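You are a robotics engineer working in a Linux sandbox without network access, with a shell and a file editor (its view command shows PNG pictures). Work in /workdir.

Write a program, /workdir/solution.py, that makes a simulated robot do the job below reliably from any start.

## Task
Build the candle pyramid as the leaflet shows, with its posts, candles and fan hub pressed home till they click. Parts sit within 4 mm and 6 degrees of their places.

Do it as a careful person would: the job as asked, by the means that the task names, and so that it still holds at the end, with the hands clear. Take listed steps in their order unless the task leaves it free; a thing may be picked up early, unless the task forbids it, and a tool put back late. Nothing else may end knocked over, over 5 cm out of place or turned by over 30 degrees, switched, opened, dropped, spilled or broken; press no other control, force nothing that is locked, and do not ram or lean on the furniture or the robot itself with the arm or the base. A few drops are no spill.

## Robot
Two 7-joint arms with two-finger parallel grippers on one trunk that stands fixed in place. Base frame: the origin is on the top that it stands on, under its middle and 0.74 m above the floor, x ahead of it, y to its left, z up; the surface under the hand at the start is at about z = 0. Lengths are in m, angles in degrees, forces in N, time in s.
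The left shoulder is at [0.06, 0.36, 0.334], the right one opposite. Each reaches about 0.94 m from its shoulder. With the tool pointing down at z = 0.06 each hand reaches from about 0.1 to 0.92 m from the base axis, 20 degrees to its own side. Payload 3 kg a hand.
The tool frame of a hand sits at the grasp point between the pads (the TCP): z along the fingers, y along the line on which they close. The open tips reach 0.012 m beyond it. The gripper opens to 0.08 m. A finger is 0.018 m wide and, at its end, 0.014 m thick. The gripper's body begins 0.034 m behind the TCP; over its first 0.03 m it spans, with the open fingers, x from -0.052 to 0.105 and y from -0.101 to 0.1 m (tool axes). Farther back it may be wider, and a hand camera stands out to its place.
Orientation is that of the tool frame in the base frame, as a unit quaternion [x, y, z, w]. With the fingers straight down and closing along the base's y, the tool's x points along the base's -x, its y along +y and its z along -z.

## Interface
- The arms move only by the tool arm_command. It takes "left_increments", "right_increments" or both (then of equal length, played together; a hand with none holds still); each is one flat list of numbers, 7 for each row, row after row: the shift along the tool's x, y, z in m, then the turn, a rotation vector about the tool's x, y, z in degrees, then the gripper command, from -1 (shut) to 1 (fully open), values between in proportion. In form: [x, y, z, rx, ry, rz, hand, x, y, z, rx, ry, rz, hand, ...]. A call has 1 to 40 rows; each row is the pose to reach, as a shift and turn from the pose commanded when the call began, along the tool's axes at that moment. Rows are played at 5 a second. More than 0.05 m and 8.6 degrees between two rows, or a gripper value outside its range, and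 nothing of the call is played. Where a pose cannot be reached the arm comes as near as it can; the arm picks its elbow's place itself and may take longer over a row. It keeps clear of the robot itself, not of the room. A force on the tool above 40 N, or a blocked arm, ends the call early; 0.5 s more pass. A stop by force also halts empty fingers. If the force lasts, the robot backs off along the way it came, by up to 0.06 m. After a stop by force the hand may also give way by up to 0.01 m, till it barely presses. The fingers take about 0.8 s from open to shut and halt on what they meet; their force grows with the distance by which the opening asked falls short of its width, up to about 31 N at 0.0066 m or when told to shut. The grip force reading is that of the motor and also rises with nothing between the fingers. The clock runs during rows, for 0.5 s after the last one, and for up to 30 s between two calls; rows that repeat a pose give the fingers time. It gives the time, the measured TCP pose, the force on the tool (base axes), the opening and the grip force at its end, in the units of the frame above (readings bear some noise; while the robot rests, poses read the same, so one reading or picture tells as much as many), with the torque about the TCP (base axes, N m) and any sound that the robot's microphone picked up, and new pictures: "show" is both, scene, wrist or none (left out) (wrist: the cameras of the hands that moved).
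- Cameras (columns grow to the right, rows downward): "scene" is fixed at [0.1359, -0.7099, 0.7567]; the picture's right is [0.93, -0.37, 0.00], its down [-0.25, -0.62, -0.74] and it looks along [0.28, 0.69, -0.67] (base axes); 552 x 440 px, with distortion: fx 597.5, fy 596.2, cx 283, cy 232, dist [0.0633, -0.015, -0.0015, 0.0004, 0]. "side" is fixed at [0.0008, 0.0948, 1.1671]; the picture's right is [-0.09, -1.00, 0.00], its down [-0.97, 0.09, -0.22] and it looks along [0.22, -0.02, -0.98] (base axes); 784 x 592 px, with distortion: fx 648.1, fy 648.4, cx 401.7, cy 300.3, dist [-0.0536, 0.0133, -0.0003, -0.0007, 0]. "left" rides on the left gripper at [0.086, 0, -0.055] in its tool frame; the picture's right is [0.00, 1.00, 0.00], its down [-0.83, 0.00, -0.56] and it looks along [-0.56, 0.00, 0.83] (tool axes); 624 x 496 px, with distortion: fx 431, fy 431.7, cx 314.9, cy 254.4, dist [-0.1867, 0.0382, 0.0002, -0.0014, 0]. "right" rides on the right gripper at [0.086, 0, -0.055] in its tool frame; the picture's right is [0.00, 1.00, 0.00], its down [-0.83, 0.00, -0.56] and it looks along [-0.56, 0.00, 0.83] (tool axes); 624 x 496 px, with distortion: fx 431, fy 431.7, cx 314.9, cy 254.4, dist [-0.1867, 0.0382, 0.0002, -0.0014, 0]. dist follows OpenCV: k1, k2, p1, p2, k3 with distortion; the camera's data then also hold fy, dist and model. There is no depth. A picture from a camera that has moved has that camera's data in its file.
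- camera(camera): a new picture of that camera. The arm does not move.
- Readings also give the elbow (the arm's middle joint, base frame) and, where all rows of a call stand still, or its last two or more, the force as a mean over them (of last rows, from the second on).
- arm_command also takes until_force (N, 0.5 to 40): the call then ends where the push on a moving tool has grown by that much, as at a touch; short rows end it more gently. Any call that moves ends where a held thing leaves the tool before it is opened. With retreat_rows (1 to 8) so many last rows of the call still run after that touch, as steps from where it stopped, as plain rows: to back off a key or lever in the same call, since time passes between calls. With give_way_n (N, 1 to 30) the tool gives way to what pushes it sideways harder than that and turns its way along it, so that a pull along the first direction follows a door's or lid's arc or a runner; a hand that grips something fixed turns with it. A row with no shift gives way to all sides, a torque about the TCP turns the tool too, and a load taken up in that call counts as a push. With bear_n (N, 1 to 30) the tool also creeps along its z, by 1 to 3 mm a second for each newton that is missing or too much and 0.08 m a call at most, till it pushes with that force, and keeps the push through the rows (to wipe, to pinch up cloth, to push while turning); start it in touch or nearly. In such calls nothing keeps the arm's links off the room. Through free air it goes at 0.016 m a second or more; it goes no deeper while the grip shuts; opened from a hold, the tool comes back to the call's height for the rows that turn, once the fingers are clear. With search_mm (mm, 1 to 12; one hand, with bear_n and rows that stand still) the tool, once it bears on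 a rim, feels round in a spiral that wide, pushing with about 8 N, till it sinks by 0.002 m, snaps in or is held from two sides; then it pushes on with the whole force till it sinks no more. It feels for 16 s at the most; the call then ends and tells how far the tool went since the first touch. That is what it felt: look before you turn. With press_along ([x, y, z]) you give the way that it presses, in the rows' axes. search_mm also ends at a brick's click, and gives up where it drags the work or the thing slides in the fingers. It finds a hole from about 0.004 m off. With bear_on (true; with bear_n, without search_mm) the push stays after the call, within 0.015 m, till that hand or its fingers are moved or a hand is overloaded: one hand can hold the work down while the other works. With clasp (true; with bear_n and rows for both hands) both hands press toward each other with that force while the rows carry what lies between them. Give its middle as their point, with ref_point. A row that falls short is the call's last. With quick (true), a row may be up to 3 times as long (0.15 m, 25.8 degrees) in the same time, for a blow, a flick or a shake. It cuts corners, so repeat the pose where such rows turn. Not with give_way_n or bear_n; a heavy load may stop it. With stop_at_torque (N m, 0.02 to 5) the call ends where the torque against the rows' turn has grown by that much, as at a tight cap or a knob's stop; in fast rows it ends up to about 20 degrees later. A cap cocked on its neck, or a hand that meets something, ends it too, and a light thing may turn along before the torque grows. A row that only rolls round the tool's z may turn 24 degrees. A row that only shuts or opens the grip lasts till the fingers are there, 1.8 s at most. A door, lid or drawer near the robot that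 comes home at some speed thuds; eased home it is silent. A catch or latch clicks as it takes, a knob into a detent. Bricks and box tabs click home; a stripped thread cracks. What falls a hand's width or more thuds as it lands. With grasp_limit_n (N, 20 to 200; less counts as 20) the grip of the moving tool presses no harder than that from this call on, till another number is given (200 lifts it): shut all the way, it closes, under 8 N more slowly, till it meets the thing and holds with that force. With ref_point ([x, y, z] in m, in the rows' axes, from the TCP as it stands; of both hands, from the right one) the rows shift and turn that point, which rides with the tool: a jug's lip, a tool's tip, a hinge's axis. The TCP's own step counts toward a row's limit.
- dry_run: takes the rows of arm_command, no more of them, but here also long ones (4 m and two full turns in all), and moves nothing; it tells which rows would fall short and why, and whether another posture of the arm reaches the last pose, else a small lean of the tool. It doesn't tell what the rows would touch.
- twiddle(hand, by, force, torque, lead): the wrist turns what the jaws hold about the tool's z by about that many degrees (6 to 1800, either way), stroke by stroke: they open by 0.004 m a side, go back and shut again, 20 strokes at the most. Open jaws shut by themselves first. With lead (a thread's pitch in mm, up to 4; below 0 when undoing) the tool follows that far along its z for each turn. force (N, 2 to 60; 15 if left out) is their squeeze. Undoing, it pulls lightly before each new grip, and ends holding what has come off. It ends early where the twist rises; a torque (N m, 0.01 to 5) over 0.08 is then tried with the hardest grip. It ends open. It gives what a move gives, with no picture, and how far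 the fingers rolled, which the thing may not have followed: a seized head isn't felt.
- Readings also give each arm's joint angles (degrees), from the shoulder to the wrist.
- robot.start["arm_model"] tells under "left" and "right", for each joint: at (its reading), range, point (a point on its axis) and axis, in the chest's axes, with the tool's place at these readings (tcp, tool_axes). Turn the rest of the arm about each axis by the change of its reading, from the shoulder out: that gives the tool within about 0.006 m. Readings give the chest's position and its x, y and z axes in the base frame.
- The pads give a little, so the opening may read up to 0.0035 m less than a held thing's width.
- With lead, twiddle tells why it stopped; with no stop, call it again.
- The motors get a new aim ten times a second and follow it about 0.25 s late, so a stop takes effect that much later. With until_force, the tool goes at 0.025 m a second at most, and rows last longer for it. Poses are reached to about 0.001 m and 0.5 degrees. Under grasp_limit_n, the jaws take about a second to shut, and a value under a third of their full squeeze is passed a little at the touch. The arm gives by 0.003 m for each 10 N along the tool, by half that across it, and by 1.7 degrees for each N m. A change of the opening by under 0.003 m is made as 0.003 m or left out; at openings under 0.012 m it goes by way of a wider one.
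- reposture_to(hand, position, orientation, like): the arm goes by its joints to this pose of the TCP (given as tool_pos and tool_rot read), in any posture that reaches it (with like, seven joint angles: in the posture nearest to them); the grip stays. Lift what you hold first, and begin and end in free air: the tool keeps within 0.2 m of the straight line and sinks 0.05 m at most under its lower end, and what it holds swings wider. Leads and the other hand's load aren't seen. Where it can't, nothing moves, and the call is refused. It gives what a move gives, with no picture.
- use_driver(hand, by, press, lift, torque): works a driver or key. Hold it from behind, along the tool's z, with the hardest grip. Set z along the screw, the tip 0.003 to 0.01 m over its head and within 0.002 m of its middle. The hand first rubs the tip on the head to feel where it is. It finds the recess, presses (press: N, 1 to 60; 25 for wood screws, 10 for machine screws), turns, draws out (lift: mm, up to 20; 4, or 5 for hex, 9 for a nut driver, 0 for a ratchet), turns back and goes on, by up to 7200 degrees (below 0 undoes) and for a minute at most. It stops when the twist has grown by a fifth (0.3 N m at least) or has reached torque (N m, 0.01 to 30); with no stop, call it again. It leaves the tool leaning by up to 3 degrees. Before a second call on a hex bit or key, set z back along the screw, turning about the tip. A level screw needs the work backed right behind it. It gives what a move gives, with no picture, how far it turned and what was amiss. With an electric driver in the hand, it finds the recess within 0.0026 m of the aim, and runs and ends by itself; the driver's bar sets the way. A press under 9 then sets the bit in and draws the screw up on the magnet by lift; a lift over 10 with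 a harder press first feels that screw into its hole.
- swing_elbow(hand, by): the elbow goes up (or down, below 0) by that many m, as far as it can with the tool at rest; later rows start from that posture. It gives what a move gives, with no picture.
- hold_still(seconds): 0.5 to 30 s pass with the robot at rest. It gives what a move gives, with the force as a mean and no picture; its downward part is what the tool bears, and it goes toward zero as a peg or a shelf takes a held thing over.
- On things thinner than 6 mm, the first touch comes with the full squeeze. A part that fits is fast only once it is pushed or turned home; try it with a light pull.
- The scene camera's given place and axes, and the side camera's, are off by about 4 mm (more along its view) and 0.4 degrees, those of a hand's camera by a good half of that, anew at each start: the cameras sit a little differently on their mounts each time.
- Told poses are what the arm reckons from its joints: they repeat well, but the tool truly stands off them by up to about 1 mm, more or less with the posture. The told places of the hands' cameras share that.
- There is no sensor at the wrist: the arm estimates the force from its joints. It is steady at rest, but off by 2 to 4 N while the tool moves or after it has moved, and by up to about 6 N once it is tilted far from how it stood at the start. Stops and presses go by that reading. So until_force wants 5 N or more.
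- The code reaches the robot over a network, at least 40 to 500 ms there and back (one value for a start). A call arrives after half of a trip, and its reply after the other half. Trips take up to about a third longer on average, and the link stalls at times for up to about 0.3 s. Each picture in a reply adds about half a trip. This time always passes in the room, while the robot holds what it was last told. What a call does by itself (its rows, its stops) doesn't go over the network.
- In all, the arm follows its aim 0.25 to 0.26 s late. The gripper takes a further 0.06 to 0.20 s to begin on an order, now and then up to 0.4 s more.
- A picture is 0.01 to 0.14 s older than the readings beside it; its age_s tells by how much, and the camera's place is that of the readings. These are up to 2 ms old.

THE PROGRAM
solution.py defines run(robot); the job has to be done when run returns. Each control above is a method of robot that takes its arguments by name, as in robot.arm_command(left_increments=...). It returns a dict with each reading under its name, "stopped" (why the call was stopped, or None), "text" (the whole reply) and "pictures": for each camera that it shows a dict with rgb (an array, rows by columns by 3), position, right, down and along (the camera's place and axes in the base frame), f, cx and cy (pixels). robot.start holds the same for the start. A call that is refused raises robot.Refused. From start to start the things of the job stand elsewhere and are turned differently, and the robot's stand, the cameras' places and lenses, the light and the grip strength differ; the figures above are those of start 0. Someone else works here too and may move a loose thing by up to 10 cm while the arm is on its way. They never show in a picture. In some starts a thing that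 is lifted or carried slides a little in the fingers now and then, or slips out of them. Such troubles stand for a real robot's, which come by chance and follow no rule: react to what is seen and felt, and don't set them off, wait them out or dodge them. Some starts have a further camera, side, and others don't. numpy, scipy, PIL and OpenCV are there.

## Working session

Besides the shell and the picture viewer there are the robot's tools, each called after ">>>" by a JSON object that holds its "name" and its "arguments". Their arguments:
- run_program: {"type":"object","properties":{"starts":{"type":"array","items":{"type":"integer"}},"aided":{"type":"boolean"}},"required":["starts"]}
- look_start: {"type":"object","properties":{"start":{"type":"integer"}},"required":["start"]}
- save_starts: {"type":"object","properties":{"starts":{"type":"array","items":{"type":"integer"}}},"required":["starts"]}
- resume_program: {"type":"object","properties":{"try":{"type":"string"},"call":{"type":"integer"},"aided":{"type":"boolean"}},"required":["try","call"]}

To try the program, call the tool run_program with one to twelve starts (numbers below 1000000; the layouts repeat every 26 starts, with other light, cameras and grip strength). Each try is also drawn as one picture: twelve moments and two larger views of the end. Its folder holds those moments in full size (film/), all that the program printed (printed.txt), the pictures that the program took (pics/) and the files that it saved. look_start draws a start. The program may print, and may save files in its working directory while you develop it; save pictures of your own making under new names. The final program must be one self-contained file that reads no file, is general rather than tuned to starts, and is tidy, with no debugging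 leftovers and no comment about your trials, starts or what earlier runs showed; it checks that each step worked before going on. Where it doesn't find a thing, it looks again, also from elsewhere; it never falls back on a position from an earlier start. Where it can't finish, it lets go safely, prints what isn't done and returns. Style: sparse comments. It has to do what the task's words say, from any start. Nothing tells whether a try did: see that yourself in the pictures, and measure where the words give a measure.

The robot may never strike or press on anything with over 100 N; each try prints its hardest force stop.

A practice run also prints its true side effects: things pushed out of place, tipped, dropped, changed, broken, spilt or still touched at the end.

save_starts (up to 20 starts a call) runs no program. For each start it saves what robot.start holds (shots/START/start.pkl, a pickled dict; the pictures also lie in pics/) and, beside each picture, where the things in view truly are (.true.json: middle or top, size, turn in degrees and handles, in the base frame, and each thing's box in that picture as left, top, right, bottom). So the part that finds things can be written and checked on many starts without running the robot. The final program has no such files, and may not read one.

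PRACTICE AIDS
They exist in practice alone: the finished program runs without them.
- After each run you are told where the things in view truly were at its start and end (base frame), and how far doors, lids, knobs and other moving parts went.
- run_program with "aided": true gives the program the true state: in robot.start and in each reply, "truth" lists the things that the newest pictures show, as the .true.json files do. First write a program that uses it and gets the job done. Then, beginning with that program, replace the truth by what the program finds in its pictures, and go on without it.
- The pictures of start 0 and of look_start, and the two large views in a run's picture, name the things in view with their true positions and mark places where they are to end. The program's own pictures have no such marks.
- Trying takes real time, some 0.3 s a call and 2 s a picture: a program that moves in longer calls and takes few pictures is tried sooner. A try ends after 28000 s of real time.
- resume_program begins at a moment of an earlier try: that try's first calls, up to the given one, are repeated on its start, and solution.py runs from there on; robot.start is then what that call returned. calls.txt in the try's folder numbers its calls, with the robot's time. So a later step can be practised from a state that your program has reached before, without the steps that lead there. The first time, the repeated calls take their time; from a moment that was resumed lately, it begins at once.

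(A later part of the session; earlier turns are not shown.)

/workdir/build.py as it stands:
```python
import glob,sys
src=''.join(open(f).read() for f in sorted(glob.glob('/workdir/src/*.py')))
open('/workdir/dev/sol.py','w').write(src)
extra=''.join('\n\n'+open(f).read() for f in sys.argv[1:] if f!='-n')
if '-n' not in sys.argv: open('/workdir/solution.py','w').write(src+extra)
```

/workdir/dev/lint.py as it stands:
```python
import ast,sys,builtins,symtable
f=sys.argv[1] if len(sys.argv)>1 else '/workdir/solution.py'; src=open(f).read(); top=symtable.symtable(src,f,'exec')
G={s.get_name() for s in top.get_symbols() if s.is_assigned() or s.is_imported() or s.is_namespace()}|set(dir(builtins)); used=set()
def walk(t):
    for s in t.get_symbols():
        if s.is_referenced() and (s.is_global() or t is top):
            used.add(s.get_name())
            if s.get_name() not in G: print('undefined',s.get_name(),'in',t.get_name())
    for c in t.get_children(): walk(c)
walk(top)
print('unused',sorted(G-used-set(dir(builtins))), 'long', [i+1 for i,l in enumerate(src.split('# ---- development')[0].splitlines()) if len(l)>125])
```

>>> {"name": "run_program", "arguments": {"starts": [255,281,307,254,258,235,250], "aided": true}}

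```text
start 255: the program ran to its end; ended at 264 s after 102 calls; force stops 0; side effects: none; picture: runs/034_start255/film.png
truly, at the start (base frame, m): pyramid base middle [0.383, 0.021, 0.011], turned -85.0 degrees; tree turntable middle [0.188, 0.221, 0.1], turned 72.0 degrees; three-armed bridge middle [0.367, 0.448, 0.011], turned 97.0 degrees; fan vane middle [0.315, -0.213, 0.03], turned 90.0 degrees; fan vane middle [0.385, -0.213, 0.03], turned 90.0 degrees; fan vane middle [0.529, -0.176, 0.008], turned 64.0 degrees; fan vane middle [0.283, -0.358, 0.008], turned -95.0 degrees; fan vane middle [0.205, -0.31, 0.008], turned -70.0 degrees; fan vane middle [0.51, -0.364, 0.008], turned 56.0 degrees; turned post middle [0.345, 0.275, 0.085], turned -90.0 degrees; turned post middle [0.345, 0.225, 0.085], turned -90.0 degrees; turned post middle [0.345, 0.175, 0.085], turned -90.0 degrees; candle middle [0.295, 0.275, 0.049], turned -90.0 degrees; candle middle [0.295, 0.225, 0.049], turned -90.0 degrees; candle middle [0.295, 0.175, 0.049], turned -90.0 degrees; fan hub middle [0.117, -0.122, 0.027], turned 163.0 degrees
truly, at the end (base frame, m): pyramid base middle [0.383, 0.021, 0.011], turned -85.0 degrees; tree turntable middle [0.188, 0.221, 0.1], turned 72.0 degrees; three-armed bridge middle [0.367, 0.448, 0.011], turned 97.0 degrees; fan vane middle [0.315, -0.213, 0.03], turned 90.0 degrees; fan vane middle [0.385, -0.213, 0.03], turned 90.0 degrees; fan vane middle [0.529, -0.176, 0.008], turned 64.0 degrees; fan vane middle [0.724, -0.165, 0.008], turned 150.0 degrees; fan vane middle [0.597, -0.256, 0.008], turned -38.0 degrees; fan vane middle [0.51, -0.364, 0.008], turned 56.0 degrees; turned post middle [0.345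, 0.275, 0.085], turned -90.0 degrees; turned post middle [0.345, 0.225, 0.085], turned -90.0 degrees; turned post middle [0.345, 0.175, 0.085], turned -90.0 degrees; candle middle [0.295, 0.275, 0.049], turned -90.0 degrees; candle middle [0.295, 0.225, 0.049], turned -90.0 degrees; candle middle [0.295, 0.175, 0.049], turned -90.0 degrees; fan hub middle [0.117, -0.122, 0.027], turned 163.0 degrees
vane 0.148
Setback: the vane was laid down, since it could not be fitted as it was held.
moved
vane 0.221
moved
Not fitted: turntable, post, post, post, bridge, candle, candle, candle, hub, vane, vane, vane, vane, vane, vane.

start 281: the program ran to its end; ended at 255 s after 101 calls; force stops 0; side effects: none; picture: runs/034_start281/film.png
truly, at the start (base frame, m): pyramid base middle [0.383, 0.021, 0.011], turned -85.0 degrees; tree turntable middle [0.188, 0.221, 0.1], turned 72.0 degrees; three-armed bridge middle [0.367, 0.448, 0.011], turned 97.0 degrees; fan vane middle [0.315, -0.213, 0.03], turned 90.0 degrees; fan vane middle [0.385, -0.213, 0.03], turned 90.0 degrees; fan vane middle [0.529, -0.176, 0.008], turned 64.0 degrees; fan vane middle [0.283, -0.358, 0.008], turned -95.0 degrees; fan vane middle [0.205, -0.31, 0.008], turned -70.0 degrees; fan vane middle [0.51, -0.364, 0.008], turned 56.0 degrees; turned post middle [0.345, 0.275, 0.085], turned -90.0 degrees; turned post middle [0.345, 0.225, 0.085], turned -90.0 degrees; turned post middle [0.345, 0.175, 0.085], turned -90.0 degrees; candle middle [0.295, 0.275, 0.049], turned -90.0 degrees; candle middle [0.295, 0.225, 0.049], turned -90.0 degrees; candle middle [0.295, 0.175, 0.049], turned -90.0 degrees; fan hub middle [0.117, -0.122, 0.027], turned 163.0 degrees
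truly, at the end (base frame, m): pyramid base middle [0.383, 0.021, 0.011], turned -85.0 degrees; tree turntable middle [0.188, 0.221, 0.1], turned 72.0 degrees; three-armed bridge middle [0.367, 0.448, 0.011], turned 97.0 degrees; fan vane middle [0.315, -0.213, 0.03], turned 90.0 degrees; fan vane middle [0.385, -0.213, 0.03], turned 90.0 degrees; fan vane middle [0.529, -0.176, 0.008], turned 64.0 degrees; fan vane middle [0.681, -0.168, 0.008], turned -150.0 degrees; fan vane middle [0.59, -0.26, 0.008], turned -42.0 degrees; fan vane middle [0.51, -0.364, 0.008], turned 56.0 degrees; turned post middle [0.345, 0.275, 0.085], turned -90.0 degrees; turned post middle [0.345, 0.225, 0.085], turned -90.0 degrees; turned post middle [0.345, 0.175, 0.085], turned -90.0 degrees; candle middle [0.295, 0.275, 0.049], turned -90.0 degrees; candle middle [0.295, 0.225, 0.049], turned -90.0 degrees; candle middle [0.295, 0.175, 0.049], turned -90.0 degrees; fan hub middle [0.117, -0.122, 0.027], turned 163.0 degrees
vane 0.149
Setback: the vane was laid down, since it could not be fitted as it was held.
moved
vane 0.222
moved
Not fitted: turntable, post, post, post, bridge, candle, candle, candle, hub, vane, vane, vane, vane, vane, vane.

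start 307: the program ran to its end; ended at 252 s after 100 calls; force stops 0; side effects: none; picture: runs/034_start307/film.png
truly, at the start (base frame, m): pyramid base middle [0.383, 0.021, 0.011], turned -85.0 degrees; tree turntable middle [0.188, 0.221, 0.1], turned 72.0 degrees; three-armed bridge middle [0.367, 0.448, 0.011], turned 97.0 degrees; fan vane middle [0.315, -0.213, 0.03], turned 90.0 degrees; fan vane middle [0.385, -0.213, 0.03], turned 90.0 degrees; fan vane middle [0.529, -0.176, 0.008], turned 64.0 degrees; fan vane middle [0.283, -0.358, 0.008], turned -95.0 degrees; fan vane middle [0.205, -0.31, 0.008], turned -70.0 degrees; fan vane middle [0.51, -0.364, 0.008], turned 56.0 degrees; turned post middle [0.345, 0.275, 0.085], turned -90.0 degrees; turned post middle [0.345, 0.225, 0.085], turned -90.0 degrees; turned post middle [0.345, 0.175, 0.085], turned -90.0 degrees; candle middle [0.295, 0.275, 0.049], turned -90.0 degrees; candle middle [0.295, 0.225, 0.049], turned -90.0 degrees; candle middle [0.295, 0.175, 0.049], turned -90.0 degrees; fan hub middle [0.117, -0.122, 0.027], turned 163.0 degrees
truly, at the end (base frame, m): pyramid base middle [0.383, 0.021, 0.011], turned -85.0 degrees; tree turntable middle [0.188, 0.221, 0.1], turned 72.0 degrees; three-armed bridge middle [0.367, 0.448, 0.011], turned 97.0 degrees; fan vane middle [0.315, -0.213, 0.03], turned 90.0 degrees; fan vane middle [0.385, -0.213, 0.03], turned 90.0 degrees; fan vane middle [0.529, -0.176, 0.008], turned 64.0 degrees; fan vane middle [0.598, -0.248, 0.008], turned -89.0 degrees; fan vane middle [0.684, -0.166, 0.008], turned 83.0 degrees; fan vane middle [0.51, -0.364, 0.008], turned 56.0 degrees; turned post middle [0.345, 0.275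, 0.085], turned -90.0 degrees; turned post middle [0.345, 0.225, 0.085], turned -90.0 degrees; turned post middle [0.345, 0.175, 0.085], turned -90.0 degrees; candle middle [0.295, 0.275, 0.049], turned -90.0 degrees; candle middle [0.295, 0.225, 0.049], turned -90.0 degrees; candle middle [0.295, 0.175, 0.049], turned -90.0 degrees; fan hub middle [0.117, -0.122, 0.027], turned 163.0 degrees
vane 0.15
Setback: the vane was laid down, since it could not be fitted as it was held.
moved
vane 0.223
moved
Not fitted: turntable, post, post, post, bridge, candle, candle, candle, hub, vane, vane, vane, vane, vane, vane.

start 254: the program ran to its end; ended at 247 s after 111 calls; force stops 0; side effects: none; picture: runs/034_start254/film.png
truly, at the start (base frame, m): pyramid base middle [0.388, -0.086, 0.011], turned 82.0 degrees; tree turntable middle [0.483, 0.267, 0.1], turned 10.0 degrees; three-armed bridge middle [0.333, 0.295, 0.011], turned -20.0 degrees; fan vane middle [0.29, -0.302, 0.03], turned 97.0 degrees; fan vane middle [0.157, -0.171, 0.008], turned 92.0 degrees; fan vane middle [0.546, -0.37, 0.008], turned 170.0 degrees; fan vane middle [0.306, -0.425, 0.03], turned -83.0 degrees; fan vane middle [0.459, -0.522, 0.008], turned -47.0 degrees; fan vane middle [0.208, -0.427, 0.008], turned -58.0 degrees; turned post middle [0.36, 0.171, 0.085], turned -91.0 degrees; turned post middle [0.359, 0.121, 0.085], turned -91.0 degrees; turned post middle [0.358, 0.071, 0.085], turned -91.0 degrees; candle middle [0.31, 0.172, 0.049], turned -91.0 degrees; candle middle [0.309, 0.122, 0.049], turned -91.0 degrees; candle middle [0.308, 0.072, 0.049], turned -91.0 degrees; fan hub middle [0.45, -0.255, 0.027], turned 8.0 degrees
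truly, at the end (base frame, m): pyramid base middle [0.388, -0.086, 0.011], turned 82.0 degrees; tree turntable middle [0.483, 0.267, 0.1], turned 10.0 degrees; three-armed bridge middle [0.333, 0.295, 0.011], turned -20.0 degrees; fan vane middle [0.29, -0.302, 0.03], turned 97.0 degrees; fan vane middle [0.64, 0.295, 0.008], turned -120.0 degrees; fan vane middle [0.546, -0.37, 0.008], turned 170.0 degrees; fan vane middle [0.306, -0.425, 0.03], turned -83.0 degrees; fan vane middle [0.459, -0.522, 0.008], turned -47.0 degrees; fan vane middle [0.306, -0.583, 0.008], turned -4.0 degrees; turned post middle [0.36, 0.171, 0.085], turned -91.0 degrees; turned post middle [0.359, 0.121, 0.085], turned -91.0 degrees; turned post middle [0.358, 0.071, 0.085], turned -91.0 degrees; candle middle [0.31, 0.172, 0.049], turned -91.0 degrees; candle middle [0.309, 0.122, 0.049], turned -91.0 degrees; candle middle [0.308, 0.072, 0.049], turned -91.0 degrees; fan hub middle [0.45, -0.255, 0.027], turned 8.0 degrees
vane 0.121
Setback: the vane was laid down, since it could not be fitted as it was held.
moved
vane 0.17
moved
Not fitted: turntable, post, post, post, bridge, candle, candle, candle, hub, vane, vane, vane, vane, vane, vane.

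start 258: the program ran to its end; ended at 294 s after 122 calls; force stops 0; side effects: none; picture: runs/034_start258/film.png
truly, at the start (base frame, m): pyramid base middle [0.366, 0.103, 0.011], turned -90.0 degrees; tree turntable middle [0.184, 0.243, 0.1], turned 27.0 degrees; three-armed bridge middle [0.468, 0.603, 0.011], turned 4.0 degrees; fan vane middle [0.186, -0.124, 0.008], turned 50.0 degrees; fan vane middle [0.541, -0.19, 0.008], turned 70.0 degrees; fan vane middle [0.489, -0.074, 0.008], turned 31.0 degrees; fan vane middle [0.224, -0.276, 0.008], turned 103.0 degrees; fan vane middle [0.316, -0.226, 0.03], turned -80.0 degrees; fan vane middle [0.467, -0.318, 0.008], turned -82.0 degrees; turned post middle [0.373, 0.357, 0.085], turned -87.0 degrees; turned post middle [0.375, 0.307, 0.085], turned -87.0 degrees; turned post middle [0.377, 0.257, 0.085], turned -87.0 degrees; candle middle [0.323, 0.355, 0.049], turned -87.0 degrees; candle middle [0.325, 0.305, 0.049], turned -87.0 degrees; candle middle [0.328, 0.255, 0.049], turned -87.0 degrees; fan hub middle [0.181, 0.061, 0.027], turned 148.0 degrees
truly, at the end (base frame, m): pyramid base middle [0.366, 0.103, 0.011], turned -90.0 degrees; tree turntable middle [0.184, 0.243, 0.1], turned 27.0 degrees; three-armed bridge middle [0.468, 0.603, 0.011], turned 4.0 degrees; fan vane middle [0.473, -0.208, 0.008], turned -30.0 degrees; fan vane middle [0.542, -0.19, 0.008], turned 72.0 degrees; fan vane middle [0.489, -0.074, 0.008], turned 31.0 degrees; fan vane middle [0.391, -0.287, 0.008], turned 106.0 degrees; fan vane middle [0.316, -0.226, 0.03], turned -80.0 degrees; fan vane middle [0.467, -0.318, 0.008], turned -82.0 degrees; turned post middle [0.373, 0.357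, 0.085], turned -87.0 degrees; turned post middle [0.375, 0.307, 0.085], turned -87.0 degrees; turned post middle [0.377, 0.257, 0.085], turned -87.0 degrees; candle middle [0.323, 0.355, 0.049], turned -87.0 degrees; candle middle [0.325, 0.305, 0.049], turned -87.0 degrees; candle middle [0.328, 0.255, 0.049], turned -87.0 degrees; fan hub middle [0.181, 0.061, 0.027], turned 148.0 degrees
vane 0.175
Setback: the vane was laid down, since it could not be fitted as it was held.
moved
vane 0.216
moved
Not fitted: turntable, post, post, post, bridge, candle, candle, candle, hub, vane, vane, vane, vane, vane, vane.

start 235: the program ran to its end; ended at 205 s after 84 calls; force stops 0; side effects: none; picture: runs/034_start235/film.png
truly, at the start (base frame, m): pyramid base middle [0.396, 0.054, 0.011], turned -91.0 degrees; tree turntable middle [0.214, 0.186, 0.1], turned 76.0 degrees; three-armed bridge middle [0.441, 0.536, 0.011], turned -66.0 degrees; fan vane middle [0.202, -0.285, 0.008], turned 119.0 degrees; fan vane middle [0.357, -0.133, 0.008], turned 79.0 degrees; fan vane middle [0.465, -0.131, 0.008], turned -76.0 degrees; fan vane middle [0.294, -0.201, 0.008], turned 83.0 degrees; fan vane middle [0.434, -0.339, 0.008], turned 73.0 degrees; fan vane middle [0.54, -0.303, 0.008], turned 29.0 degrees; turned post middle [0.38, 0.355, 0.085], turned -93.0 degrees; turned post middle [0.378, 0.305, 0.085], turned -93.0 degrees; turned post middle [0.376, 0.255, 0.085], turned -93.0 degrees; candle middle [0.33, 0.357, 0.049], turned -93.0 degrees; candle middle [0.328, 0.307, 0.049], turned -93.0 degrees; candle middle [0.326, 0.257, 0.049], turned -93.0 degrees; fan hub middle [0.169, 0.02, 0.027], turned 68.0 degrees
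truly, at the end (base frame, m): pyramid base middle [0.396, 0.054, 0.011], turned -91.0 degrees; tree turntable middle [0.214, 0.186, 0.1], turned 76.0 degrees; three-armed bridge middle [0.441, 0.536, 0.011], turned -66.0 degrees; fan vane middle [0.638, -0.209, 0.008], turned -60.0 degrees; fan vane middle [0.357, -0.133, 0.008], turned 79.0 degrees; fan vane middle [0.465, -0.131, 0.008], turned -76.0 degrees; fan vane middle [0.294, -0.201, 0.008], turned 83.0 degrees; fan vane middle [0.434, -0.339, 0.008], turned 73.0 degrees; fan vane middle [0.54, -0.303, 0.008], turned 29.0 degrees; turned post middle [0.38, 0.355, 0.085], turned -93.0 degrees; turned post middle [0.378, 0.305, 0.085], turned -93.0 degrees; turned post middle [0.376, 0.255, 0.085], turned -93.0 degrees; candle middle [0.33, 0.357, 0.049], turned -93.0 degrees; candle middle [0.328, 0.307, 0.049], turned -93.0 degrees; candle middle [0.326, 0.257, 0.049], turned -93.0 degrees; fan hub middle [0.169, 0.02, 0.027], turned 68.0 degrees
vane 0.163
Setback: the vane was laid down, since it could not be fitted as it was held.
moved
Not fitted: turntable, post, post, post, bridge, candle, candle, candle, hub, vane, vane, vane, vane, vane, vane.

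start 250: the program ran to its end; ended at 228 s after 85 calls; force stops 0; side effects: none; picture: runs/034_start250/film.png
truly, at the start (base frame, m): pyramid base middle [0.363, 0.003, 0.011], turned -94.0 degrees; tree turntable middle [0.371, 0.383, 0.09], turned 101.0 degrees; three-armed bridge middle [0.305, 0.476, 0.011], turned 0.0 degrees; fan vane middle [0.229, -0.324, 0.008], turned 104.0 degrees; fan vane middle [0.452, -0.193, 0.008], turned -135.0 degrees; fan vane middle [0.541, -0.253, 0.008], turned 91.0 degrees; fan vane middle [0.249, -0.182, 0.008], turned 176.0 degrees; fan vane middle [0.338, -0.33, 0.008], turned 134.0 degrees; fan vane middle [0.48, -0.423, 0.008], turned 160.0 degrees; turned post middle [0.26, 0.296, 0.085], turned -106.0 degrees; turned post middle [0.246, 0.248, 0.085], turned -106.0 degrees; turned post middle [0.233, 0.2, 0.085], turned -106.0 degrees; candle middle [0.211, 0.309, 0.049], turned -106.0 degrees; candle middle [0.198, 0.261, 0.049], turned -106.0 degrees; candle middle [0.184, 0.213, 0.049], turned -106.0 degrees; fan hub middle [0.107, -0.082, 0.027], turned 66.0 degrees
truly, at the end (base frame, m): pyramid base middle [0.363, 0.003, 0.011], turned -94.0 degrees; tree turntable middle [0.371, 0.385, 0.09], turned 101.0 degrees; three-armed bridge middle [0.305, 0.476, 0.011], turned 0.0 degrees; fan vane middle [0.668, -0.252, 0.008], turned 93.0 degrees; fan vane middle [0.452, -0.193, 0.008], turned -135.0 degrees; fan vane middle [0.541, -0.253, 0.008], turned 91.0 degrees; fan vane middle [0.249, -0.182, 0.008], turned 176.0 degrees; fan vane middle [0.338, -0.33, 0.008], turned 134.0 degrees; fan vane middle [0.48, -0.423, 0.008], turned 160.0 degrees; turned post middle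 [0.26, 0.296, 0.085], turned -106.0 degrees; turned post middle [0.246, 0.248, 0.085], turned -106.0 degrees; turned post middle [0.233, 0.2, 0.085], turned -106.0 degrees; candle middle [0.211, 0.309, 0.049], turned -106.0 degrees; candle middle [0.198, 0.261, 0.049], turned -106.0 degrees; candle middle [0.184, 0.213, 0.049], turned -106.0 degrees; fan hub middle [0.107, -0.082, 0.027], turned 66.0 degrees
vane 0.176
Setback: the vane was laid down, since it could not be fitted as it was held.
moved
Not fitted: turntable, post, post, post, bridge, candle, candle, candle, hub, vane, vane, vane, vane, vane, vane.
```

```bash
cd /workdir; cp -r src dev/src_034; python build.py; python dev/lint.py; wc solution.py; md5sum solution.py; grep -n "open(\|pickle\|truth\|print(" solution.py; head -60 solution.py
```

```text
unused ['run'] long []
  2094  12855 104323 solution.py
1a8e6fca31d9cd9b76c03bd5657b872a  solution.py
2082:        print(f"Setback: {setback}.")
2094:    print(f"Not fitted: {', '.join(todo)}." if todo else "The pyramid is built.")
"""Builds the candle pyramid: turntable, posts, bridge, candles, hub and vanes, in the leaflet's order."""
import contextlib
import heapq
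import itertools
from dataclasses import dataclass, field
from functools import cached_property, lru_cache

import cv2
import numpy as np
from scipy import ndimage
from scipy.optimize import linear_sum_assignment
from scipy.spatial import ConvexHull, cKDTree
from scipy.spatial.transform import Rotation

MM = 1e-3
HANDS = ("left", "right")
UP = np.array([0.0, 0.0, 1.0])


class Setback(Exception):
    """A step did not work out; it may be tried again."""


# ---------------------------------------------------------------- rigid motions

def shift(x=0.0, y=0.0, z=0.0):
    pose = np.eye(4)
    pose[:3, 3] = x, y, z
    return pose


def rigid(rotation, position=(0, 0, 0)):
    pose = shift(*position)
    pose[:3, :3] = rotation
    return pose


def turn(axis, degrees):
    return rigid(Rotation.from_euler(axis, degrees, degrees=True).as_matrix())


def from_twist(twist):
    return rigid(Rotation.from_rotvec(twist[3:]).as_matrix(), twist[:3])


def to_twist(pose):
    return np.r_[pose[:3, 3], Rotation.from_matrix(pose[:3, :3]).as_rotvec()]


def inv(pose):
    return np.linalg.inv(pose)


def apply(pose, points):
    return np.asarray(points) @ pose[:3, :3].T + pose[:3, 3]


def dot(a, b):
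    return np.einsum("...i,...i", a, b)
```

>>> {"name": "run_program", "arguments": {"starts": [234,237,238,239,241,243,247,249,333]}}

```text
start 234: the program ran to its end; ended at 1324 s after 463 calls; force stops 0; side effects: none; picture: runs/035_start234/film.png
truly, at the start (base frame, m): pyramid base middle [0.377, 0.103, 0.011], turned -88.0 degrees; tree turntable middle [0.13, 0.09, 0.1], turned -61.0 degrees; three-armed bridge middle [0.418, 0.522, 0.011], turned 29.0 degrees; fan vane middle [0.165, -0.053, 0.008], turned 82.0 degrees; fan vane middle [0.358, -0.075, 0.008], turned -129.0 degrees; fan vane middle [0.478, -0.222, 0.008], turned 15.0 degrees; fan vane middle [0.228, -0.268, 0.008], turned 174.0 degrees; fan vane middle [0.549, -0.072, 0.008], turned -23.0 degrees; fan vane middle [0.473, -0.31, 0.008], turned 36.0 degrees; turned post middle [0.341, 0.376, 0.085], turned -87.0 degrees; turned post middle [0.344, 0.326, 0.085], turned -87.0 degrees; turned post middle [0.347, 0.276, 0.085], turned -87.0 degrees; candle middle [0.291, 0.373, 0.049], turned -87.0 degrees; candle middle [0.294, 0.323, 0.049], turned -87.0 degrees; candle middle [0.297, 0.273, 0.049], turned -87.0 degrees; fan hub middle [0.254, -0.081, 0.027], turned -69.0 degrees
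truly, at the end (base frame, m): pyramid base middle [0.378, 0.104, 0.011], turned -89.0 degrees; tree turntable middle [0.377, 0.103, 0.104], turned -115.0 degrees; three-armed bridge middle [0.392, 0.103, 0.158], turned -88.0 degrees; fan vane middle [0.322, 0.064, 0.211], turned -145.0 degrees; fan vane middle [0.383, 0.036, 0.21], turned -85.0 degrees; fan vane middle [0.432, 0.141, 0.211], turned 35.0 degrees; fan vane middle [0.316, 0.131, 0.211], turned 155.0 degrees; fan vane middle [0.438, 0.074, 0.211], turned -25.0 degrees; fan vane middle [0.371, 0.17, 0.211], turned 95.0 degrees; turned post middle [0.349, 0.051, 0.085], turned -119.0 degrees; turned post middle [0.438, 0.105, 0.085], turned -179.0 degrees; turned post middle [0.346, 0.155, 0.085], turned -88.0 degrees; candle middle [0.296, 0.101, 0.049], turned 91.0 degrees; candle middle [0.421, 0.034, 0.049], turned -59.0 degrees; candle middle [0.417, 0.176, 0.049], turned 92.0 degrees; fan hub middle [0.377, 0.102, 0.217], turned -25.0 degrees
The pyramid is built.

start 237: the program ran to its end; ended at 1511 s after 587 calls; force stops 1, the hardest at 40 N; side effects: none; picture: runs/035_start237/film.png
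truly, at the start (base frame, m): pyramid base middle [0.401, 0.013, 0.011], turned -97.0 degrees; tree turntable middle [0.212, 0.268, 0.1], turned 86.0 degrees; three-armed bridge middle [0.425, 0.48, 0.011], turned -111.0 degrees; fan vane middle [0.309, -0.2, 0.008], turned -158.0 degrees; fan vane middle [0.542, -0.191, 0.008], turned -115.0 degrees; fan vane middle [0.188, -0.181, 0.008], turned 117.0 degrees; fan vane middle [0.339, -0.361, 0.008], turned 59.0 degrees; fan vane middle [0.236, -0.335, 0.008], turned -112.0 degrees; fan vane middle [0.487, -0.331, 0.008], turned -155.0 degrees; turned post middle [0.389, 0.307, 0.085], turned -95.0 degrees; turned post middle [0.385, 0.257, 0.085], turned -95.0 degrees; turned post middle [0.381, 0.207, 0.085], turned -95.0 degrees; candle middle [0.34, 0.311, 0.049], turned -95.0 degrees; candle middle [0.335, 0.262, 0.049], turned -95.0 degrees; candle middle [0.331, 0.212, 0.049], turned -95.0 degrees; fan hub middle [0.152, 0.038, 0.027], turned 145.0 degrees
truly, at the end (base frame, m): pyramid base middle [0.401, 0.011, 0.011], turned -97.0 degrees; tree turntable middle [0.401, 0.011, 0.104], turned 117.0 degrees; three-armed bridge middle [0.393, 0.0, 0.158], turned 143.0 degrees; fan vane middle [0.334, 0.017, 0.211], turned 175.0 degrees; fan vane middle [0.43, -0.05, 0.211], turned -65.0 degrees; fan vane middle [0.363, -0.044, 0.211], turned -125.0 degrees; fan vane middle [0.373, 0.072, 0.211], turned 115.0 degrees; fan vane middle [0.468, 0.005, 0.211], turned -5.0 degrees; fan vane middle [0.44, 0.066, 0.211], turned 55.0 degrees; turned post middle [0.461, 0.003, 0.085], turned -8.0 degrees; turned post middle [0.365, -0.037, 0.085], turned -155.0 degrees; turned post middle [0.378, 0.066, 0.085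], turned -97.0 degrees; candle middle [0.433, -0.065, 0.049], turned -98.0 degrees; candle middle [0.451, 0.076, 0.049], turned 83.0 degrees; candle middle [0.32, 0.022, 0.049], turned -173.0 degrees; fan hub middle [0.401, 0.011, 0.217], turned 55.0 degrees
Setback: the base is not where it was.
Setback: the base is not where it was.
Setback: the vane slid in the fingers.
Setback: the vane did not go in.
The pyramid is built.

start 238: the program ran to its end; ended at 1328 s after 511 calls; force stops 0; side effects: none; picture: runs/035_start238/film.png
truly, at the start (base frame, m): pyramid base middle [0.448, 0.076, 0.011], turned 90.0 degrees; tree turntable middle [0.755, -0.098, 0.1], turned -72.0 degrees; three-armed bridge middle [0.53, -0.409, 0.011], turned -16.0 degrees; fan vane middle [0.669, 0.266, 0.008], turned -59.0 degrees; fan vane middle [0.418, 0.471, 0.008], turned 172.0 degrees; fan vane middle [0.341, 0.405, 0.008], turned -94.0 degrees; fan vane middle [0.625, 0.404, 0.008], turned 5.0 degrees; fan vane middle [0.451, 0.267, 0.008], turned 0.0 degrees; fan vane middle [0.292, 0.299, 0.008], turned 162.0 degrees; turned post middle [0.493, -0.25, 0.085], turned 101.0 degrees; turned post middle [0.484, -0.201, 0.085], turned 101.0 degrees; turned post middle [0.474, -0.152, 0.085], turned 101.0 degrees; candle middle [0.543, -0.24, 0.049], turned 101.0 degrees; candle middle [0.533, -0.191, 0.049], turned 101.0 degrees; candle middle [0.523, -0.142, 0.049], turned 101.0 degrees; fan hub middle [0.718, 0.056, 0.027], turned -78.0 degrees
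truly, at the end (base frame, m): pyramid base middle [0.448, 0.076, 0.011], turned 90.0 degrees; tree turntable middle [0.448, 0.076, 0.104], turned -31.0 degrees; three-armed bridge middle [0.434, 0.076, 0.158], turned 90.0 degrees; fan vane middle [0.415, 0.018, 0.211], turned -120.0 degrees; fan vane middle [0.516, 0.076, 0.211], turned 0.0 degrees; fan vane middle [0.482, 0.134, 0.211], turned 60.0 degrees; fan vane middle [0.414, 0.134, 0.211], turned 120.0 degrees; fan vane middle [0.483, 0.018, 0.211], turned -60.0 degrees; fan vane middle [0.381, 0.076, 0.211], turned -180.0 degrees; turned post middle [0.478, 0.129, 0.085], turned -121.0 degrees; turned post middle [0.388, 0.076, 0.085], turned -180.0 degrees; turned post middle [0.479, 0.025, 0.085], turned 150.0 degrees; candle middle [0.408, 0.005, 0.049], turned 150.0 degrees; candle middle [0.53, 0.077, 0.049], turned -150.0 degrees; candle middle [0.407, 0.147, 0.049], turned 120.0 degrees; fan hub middle [0.449, 0.076, 0.217], turned -120.0 degrees
Setback: the vane slid in the fingers.
Setback: the vane slid in the fingers.
Setback: the vane slid in the fingers.
Setback: the vane slid in the fingers.
The pyramid is built.

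start 239: the program ran to its end; ended at 1336 s after 547 calls; force stops 0; side effects: none; picture: runs/035_start239/film.png
truly, at the start (base frame, m): pyramid base middle [0.483, 0.052, 0.011], turned 114.0 degrees; tree turntable middle [0.401, -0.232, 0.104], turned 122.0 degrees; three-armed bridge middle [0.312, -0.414, 0.011], turned -169.0 degrees; fan vane middle [0.691, 0.144, 0.008], turned -162.0 degrees; fan vane middle [0.638, 0.372, 0.008], turned 109.0 degrees; fan vane middle [0.314, 0.293, 0.008], turned 78.0 degrees; fan vane middle [0.666, 0.256, 0.008], turned -36.0 degrees; fan vane middle [0.479, 0.36, 0.03], turned 67.0 degrees; fan vane middle [0.37, 0.459, 0.008], turned -52.0 degrees; turned post middle [0.49, -0.264, 0.085], turned 102.0 degrees; turned post middle [0.479, -0.215, 0.085], turned 102.0 degrees; turned post middle [0.469, -0.166, 0.085], turned 102.0 degrees; candle middle [0.539, -0.254, 0.049], turned 102.0 degrees; candle middle [0.528, -0.205, 0.049], turned 102.0 degrees; candle middle [0.518, -0.156, 0.049], turned 102.0 degrees; fan hub middle [0.686, -0.008, 0.027], turned 31.0 degrees
truly, at the end (base frame, m): pyramid base middle [0.483, 0.051, 0.011], turned 114.0 degrees; tree turntable middle [0.483, 0.051, 0.104], turned 144.0 degrees; three-armed bridge middle [0.495, 0.042, 0.158], turned -126.0 degrees; fan vane middle [0.476, -0.016, 0.211], turned -96.0 degrees; fan vane middle [0.428, 0.09, 0.211], turned 144.0 degrees; fan vane middle [0.49, 0.118, 0.211], turned 84.0 degrees; fan vane middle [0.538, 0.012, 0.211], turned -36.0 degrees; fan vane middle [0.422, 0.023, 0.211], turned -156.0 degrees; fan vane middle [0.545, 0.078, 0.211], turned 24.0 degrees; turned post middle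 [0.489, 0.111, 0.085], turned 114.0 degrees; turned post middle [0.532, 0.016, 0.085], turned -127.0 degrees; turned post middle [0.428, 0.027, 0.085], turned -36.0 degrees; candle middle [0.475, -0.03, 0.049], turned 174.0 degrees; candle middle [0.558, 0.085, 0.049], turned -125.0 degrees; candle middle [0.417, 0.099, 0.049], turned 144.0 degrees; fan hub middle [0.483, 0.051, 0.217], turned 24.0 degrees
Setback: the vane slipped out of the fingers.
Setback: the hub slipped out of the fingers.
Setback: the vane slid in the fingers.
Setback: the vane slid in the fingers.
Setback: the vane slid in the fingers.
Setback: the vane was laid down, since it could not be fitted as it was held.
The pyramid is built.

start 241: the program ran to its end; ended at 1502 s after 545 calls; force stops 1, the hardest at 40 N; side effects: none; picture: runs/035_start241/film.png
truly, at the start (base frame, m): pyramid base middle [0.349, -0.008, 0.011], turned -86.0 degrees; tree turntable middle [0.337, 0.206, 0.104], turned -68.0 degrees; three-armed bridge middle [0.348, 0.424, 0.011], turned -81.0 degrees; fan vane middle [0.178, -0.051, 0.008], turned 102.0 degrees; fan vane middle [0.521, -0.37, 0.008], turned 77.0 degrees; fan vane middle [0.528, -0.179, 0.008], turned -3.0 degrees; fan vane middle [0.305, -0.365, 0.008], turned -19.0 degrees; fan vane middle [0.385, -0.337, 0.03], turned -90.0 degrees; fan vane middle [0.395, -0.191, 0.008], turned -119.0 degrees; turned post middle [0.255, 0.253, 0.085], turned -88.0 degrees; turned post middle [0.257, 0.203, 0.085], turned -88.0 degrees; turned post middle [0.259, 0.153, 0.085], turned -88.0 degrees; candle middle [0.205, 0.251, 0.049], turned -88.0 degrees; candle middle [0.207, 0.201, 0.049], turned -88.0 degrees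; candle middle [0.209, 0.151, 0.049], turned -88.0 degrees; fan hub middle [0.202, -0.218, 0.027], turned -39.0 degrees
truly, at the end (base frame, m): pyramid base middle [0.35, -0.009, 0.011], turned -85.0 degrees; tree turntable middle [0.35, -0.009, 0.104], turned -24.0 degrees; three-armed bridge middle [0.364, -0.008, 0.158], turned -85.0 degrees; fan vane middle [0.417, -0.001, 0.211], turned 7.0 degrees; fan vane middle [0.309, 0.044, 0.211], turned 127.0 degrees; fan vane middle [0.376, 0.053, 0.211], turned 67.0 degrees; fan vane middle [0.391, -0.063, 0.211], turned -53.0 degrees; fan vane middle [0.324, -0.071, 0.211], turned -113.0 degrees; fan vane middle [0.283, -0.018, 0.211], turned -173.0 degrees; turned post middle [0.41, -0.004, 0.085], turned 95.0 degrees; turned post middle [0.325, -0.064, 0.085], turned 155.0 degrees; turned post middle [0.316, 0.04, 0.085], turned -25.0 degrees; candle middle [0.385, 0.065, 0.049], turned 19.0 degrees; candle middle [0.397, -0.077, 0.049], turned -55.0 degrees; candle middle [0.269, -0.016, 0.049], turned 96.0 degrees; fan hub middle [0.35, -0.009, 0.217], turned 7.0 degrees
Setback: the hub is not where it was.
The pyramid is built.

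start 243: the program ran to its end; ended at 904 s after 401 calls; force stops 1, the hardest at 40 N; side effects: none; picture: runs/035_start243/film.png
truly, at the start (base frame, m): pyramid base middle [0.599, -0.073, 0.011], turned -170.0 degrees; tree turntable middle [0.465, -0.287, 0.104], turned 108.0 degrees; three-armed bridge middle [0.586, -0.472, 0.011], turned 57.0 degrees; fan vane middle [0.599, 0.299, 0.008], turned 94.0 degrees; fan vane middle [0.295, 0.193, 0.008], turned -160.0 degrees; fan vane middle [0.453, 0.118, 0.008], turned 123.0 degrees; fan vane middle [0.535, 0.287, 0.03], turned 90.0 degrees; fan vane middle [0.465, 0.287, 0.03], turned 90.0 degrees; fan vane middle [0.363, 0.323, 0.008], turned -155.0 degrees; turned post middle [0.543, -0.34, 0.085], turned 88.0 degrees; turned post middle [0.545, -0.29, 0.085], turned 88.0 degrees; turned post middle [0.547, -0.24, 0.085], turned 88.0 degrees; candle middle [0.593, -0.342, 0.049], turned 88.0 degrees; candle middle [0.595, -0.292, 0.049], turned 88.0 degrees; candle middle [0.597, -0.242, 0.049], turned 88.0 degrees; fan hub middle [0.623, 0.148, 0.027], turned 64.0 degrees
truly, at the end (base frame, m): pyramid base middle [0.599, -0.073, 0.011], turned -170.0 degrees; tree turntable middle [0.598, -0.073, 0.104], turned 65.0 degrees; three-armed bridge middle [0.585, -0.067, 0.158], turned 70.0 degrees; fan vane middle [0.592, -0.006, 0.211], turned 95.0 degrees; fan vane middle [0.604, -0.14, 0.211], turned -85.0 degrees; fan vane middle [0.537, -0.044, 0.211], turned 155.0 degrees; fan vane middle [0.659, -0.101, 0.211], turned -25.0 degrees; fan vane middle [0.654, -0.034, 0.211], turned 35.0 degrees; fan vane middle [0.543, -0.111, 0.211], turned -145.0 degrees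; turned post middle [0.645, -0.035, 0.085], turned 130.0 degrees; turned post middle [0.542, -0.052, 0.085], turned -80.0 degrees; turned post middle [0.609, -0.132, 0.085], turned -51.0 degrees; candle middle [0.535, -0.126, 0.049], turned 144.0 degrees; candle middle [0.585, 0.008, 0.049], turned -35.0 degrees; candle middle [0.675, -0.102, 0.049], turned -170.0 degrees; fan hub middle [0.598, -0.073, 0.217], turned -25.0 degrees
The pyramid is built.

start 247: the program ran to its end; ended at 1192 s after 491 calls; force stops 0; side effects: none; picture: runs/035_start247/film.png
truly, at the start (base frame, m): pyramid base middle [0.367, 0.117, 0.011], turned -173.0 degrees; tree turntable middle [0.378, 0.36, 0.104], turned -62.0 degrees; three-armed bridge middle [0.506, 0.546, 0.011], turned 147.0 degrees; fan vane middle [0.3, -0.322, 0.008], turned 76.0 degrees; fan vane middle [0.464, -0.069, 0.03], turned 75.0 degrees; fan vane middle [0.6, -0.106, 0.008], turned -57.0 degrees; fan vane middle [0.194, -0.079, 0.008], turned -39.0 degrees; fan vane middle [0.423, -0.185, 0.008], turned -9.0 degrees; fan vane middle [0.542, -0.262, 0.008], turned -134.0 degrees; turned post middle [0.292, 0.398, 0.085], turned -82.0 degrees; turned post middle [0.298, 0.349, 0.085], turned -82.0 degrees; turned post middle [0.305, 0.299, 0.085], turned -82.0 degrees; candle middle [0.242, 0.392, 0.049], turned -82.0 degrees; candle middle [0.249, 0.342, 0.049], turned -82.0 degrees; candle middle [0.256, 0.293, 0.049], turned -82.0 degrees; fan hub middle [0.184, -0.24, 0.027], turned -175.0 degrees
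truly, at the end (base frame, m): pyramid base middle [0.367, 0.117, 0.011], turned -173.0 degrees; tree turntable middle [0.367, 0.117, 0.104], turned -82.0 degrees; three-armed bridge middle [0.353, 0.123, 0.158], turned 67.0 degrees; fan vane middle [0.408, 0.063, 0.211], turned -52.0 degrees; fan vane middle [0.341, 0.055, 0.211], turned -112.0 degrees; fan vane middle [0.393, 0.179, 0.211], turned 68.0 degrees; fan vane middle [0.326, 0.17, 0.211], turned 128.0 degrees; fan vane middle [0.434, 0.125, 0.211], turned 8.0 degrees; fan vane middle [0.3, 0.108, 0.211], turned -172.0 degrees; turned post middle [0.415, 0.153, 0.085], turned -52.0 degrees; turned post middle [0.374, 0.058, 0.085], turned -145.0 degrees; turned post middle [0.312, 0.141, 0.085], turned -53.0 degrees; candle middle [0.302, 0.068, 0.049], turned 97.0 degrees; candle middle [0.443, 0.085, 0.049], turned -69.0 degrees; candle middle [0.358, 0.199, 0.049], turned 51.0 degrees; fan hub middle [0.367, 0.117, 0.217], turned -172.0 degrees
Setback: the vane slid in the fingers.
The pyramid is built.

start 249: the program ran to its end; ended at 891 s after 398 calls; force stops 0; side effects: none; picture: runs/035_start249/film.png
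truly, at the start (base frame, m): pyramid base middle [0.522, 0.022, 0.011], turned -13.0 degrees; tree turntable middle [0.482, -0.211, 0.104], turned 108.0 degrees; three-armed bridge middle [0.555, -0.408, 0.011], turned 48.0 degrees; fan vane middle [0.496, 0.21, 0.008], turned 8.0 degrees; fan vane middle [0.642, 0.346, 0.008], turned 163.0 degrees; fan vane middle [0.395, 0.263, 0.03], turned -90.0 degrees; fan vane middle [0.563, 0.461, 0.008], turned 26.0 degrees; fan vane middle [0.312, 0.312, 0.008], turned -119.0 degrees; fan vane middle [0.316, 0.44, 0.008], turned 170.0 degrees; turned post middle [0.56, -0.264, 0.085], turned 88.0 degrees; turned post middle [0.562, -0.214, 0.085], turned 88.0 degrees; turned post middle [0.563, -0.164, 0.085], turned 88.0 degrees; candle middle [0.61, -0.265, 0.049], turned 88.0 degrees; candle middle [0.612, -0.215, 0.049], turned 88.0 degrees; candle middle [0.613, -0.166, 0.049], turned 88.0 degrees; fan hub middle [0.456, 0.418, 0.027], turned -91.0 degrees
truly, at the end (base frame, m): pyramid base middle [0.52, 0.02, 0.011], turned -13.0 degrees; tree turntable middle [0.52, 0.02, 0.104], turned 18.0 degrees; three-armed bridge middle [0.523, 0.035, 0.158], turned -13.0 degrees; fan vane middle [0.565, 0.07, 0.211], turned 48.0 degrees; fan vane middle [0.499, 0.084, 0.211], turned 108.0 degrees; fan vane middle [0.454, 0.034, 0.211], turned 168.0 degrees; fan vane middle [0.586, 0.006, 0.211], turned -12.0 degrees; fan vane middle [0.541, -0.043, 0.211], turned -72.0 degrees; fan vane middle [0.475, -0.03, 0.211], turned -132.0 degrees; turned post middle [0.462, 0.003, 0.085], turned -74.0 degrees; turned post middle [0.564, -0.021, 0.085], turned -12.0 degrees; turned post middle [0.533, 0.079, 0.085], turned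 107.0 degrees; candle middle [0.501, -0.06, 0.049], turned 137.0 degrees; candle middle [0.598, 0.044, 0.049], turned -133.0 degrees; candle middle [0.46, 0.076, 0.049], turned -13.0 degrees; fan hub middle [0.52, 0.02, 0.217], turned -132.0 degrees
The pyramid is built.

start 333: the program ran to its end; ended at 1533 s after 624 calls; force stops 0; side effects: none; picture: runs/035_start333/film.png
truly, at the start (base frame, m): pyramid base middle [0.383, 0.021, 0.011], turned -85.0 degrees; tree turntable middle [0.188, 0.221, 0.1], turned 72.0 degrees; three-armed bridge middle [0.367, 0.448, 0.011], turned 97.0 degrees; fan vane middle [0.315, -0.213, 0.03], turned 90.0 degrees; fan vane middle [0.385, -0.213, 0.03], turned 90.0 degrees; fan vane middle [0.529, -0.176, 0.008], turned 64.0 degrees; fan vane middle [0.283, -0.358, 0.008], turned -95.0 degrees; fan vane middle [0.205, -0.31, 0.008], turned -70.0 degrees; fan vane middle [0.51, -0.364, 0.008], turned 56.0 degrees; turned post middle [0.345, 0.275, 0.085], turned -90.0 degrees; turned post middle [0.345, 0.225, 0.085], turned -90.0 degrees; turned post middle [0.345, 0.175, 0.085], turned -90.0 degrees; candle middle [0.295, 0.275, 0.049], turned -90.0 degrees; candle middle [0.295, 0.225, 0.049], turned -90.0 degrees; candle middle [0.295, 0.175, 0.049], turned -90.0 degrees; fan hub middle [0.117, -0.122, 0.027], turned 163.0 degrees
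truly, at the end (base frame, m): pyramid base middle [0.382, 0.022, 0.011], turned -86.0 degrees; tree turntable middle [0.382, 0.022, 0.104], turned 5.0 degrees; three-armed bridge middle [0.373, 0.034, 0.158], turned 34.0 degrees; fan vane middle [0.42, -0.034, 0.211], turned -55.0 degrees; fan vane middle [0.344, 0.077, 0.211], turned 125.0 degrees; fan vane middle [0.41, 0.083, 0.211], turned 65.0 degrees; fan vane middle [0.315, 0.016, 0.211], turned -175.0 degrees; fan vane middle [0.449, 0.027, 0.211], turned 5.0 degrees; fan vane middle [0.353, -0.039, 0.211], turned -115.0 degrees; turned post middle [0.356, -0.032, 0.085], turned -84.0 degrees; turned post middle [0.348, 0.071, 0.085], turned -133.0 degrees; turned post middle [0.442, 0.026, 0.085], turned -56.0 degrees; candle middle [0.428, -0.046, 0.049], turned -87.0 degrees; candle middle [0.3, 0.016, 0.049], turned -176.0 degrees; candle middle [0.418, 0.095, 0.049], turned 64.0 degrees; fan hub middle [0.382, 0.022, 0.217], turned -55.0 degrees
Setback: the hub slipped out of the fingers.
Setback: the vane slid in the fingers.
Setback: the vane was laid down, since it could not be fitted as it was held.
The pyramid is built.
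```

```bash
cd /workdir; ls runs/035_start243; head -5 runs/035_start243/calls.txt; for s in 237 241 243; do echo == $s; grep -n -i "40\|stop" runs/035_start$s/calls.txt | grep -i "stop" | cut -c1-250 | awk '{print}' | grep -v "changed by" | head; done
```

```text
calls.txt
film
film.png
pics
printed.txt
solution.py
1 1.3 s arm_command
2 2.7 s arm_command
3 5.5 s reposture_to
4 7.1 s reposture_to
5 7.2 s camera
== 237
== 241
== 243
```

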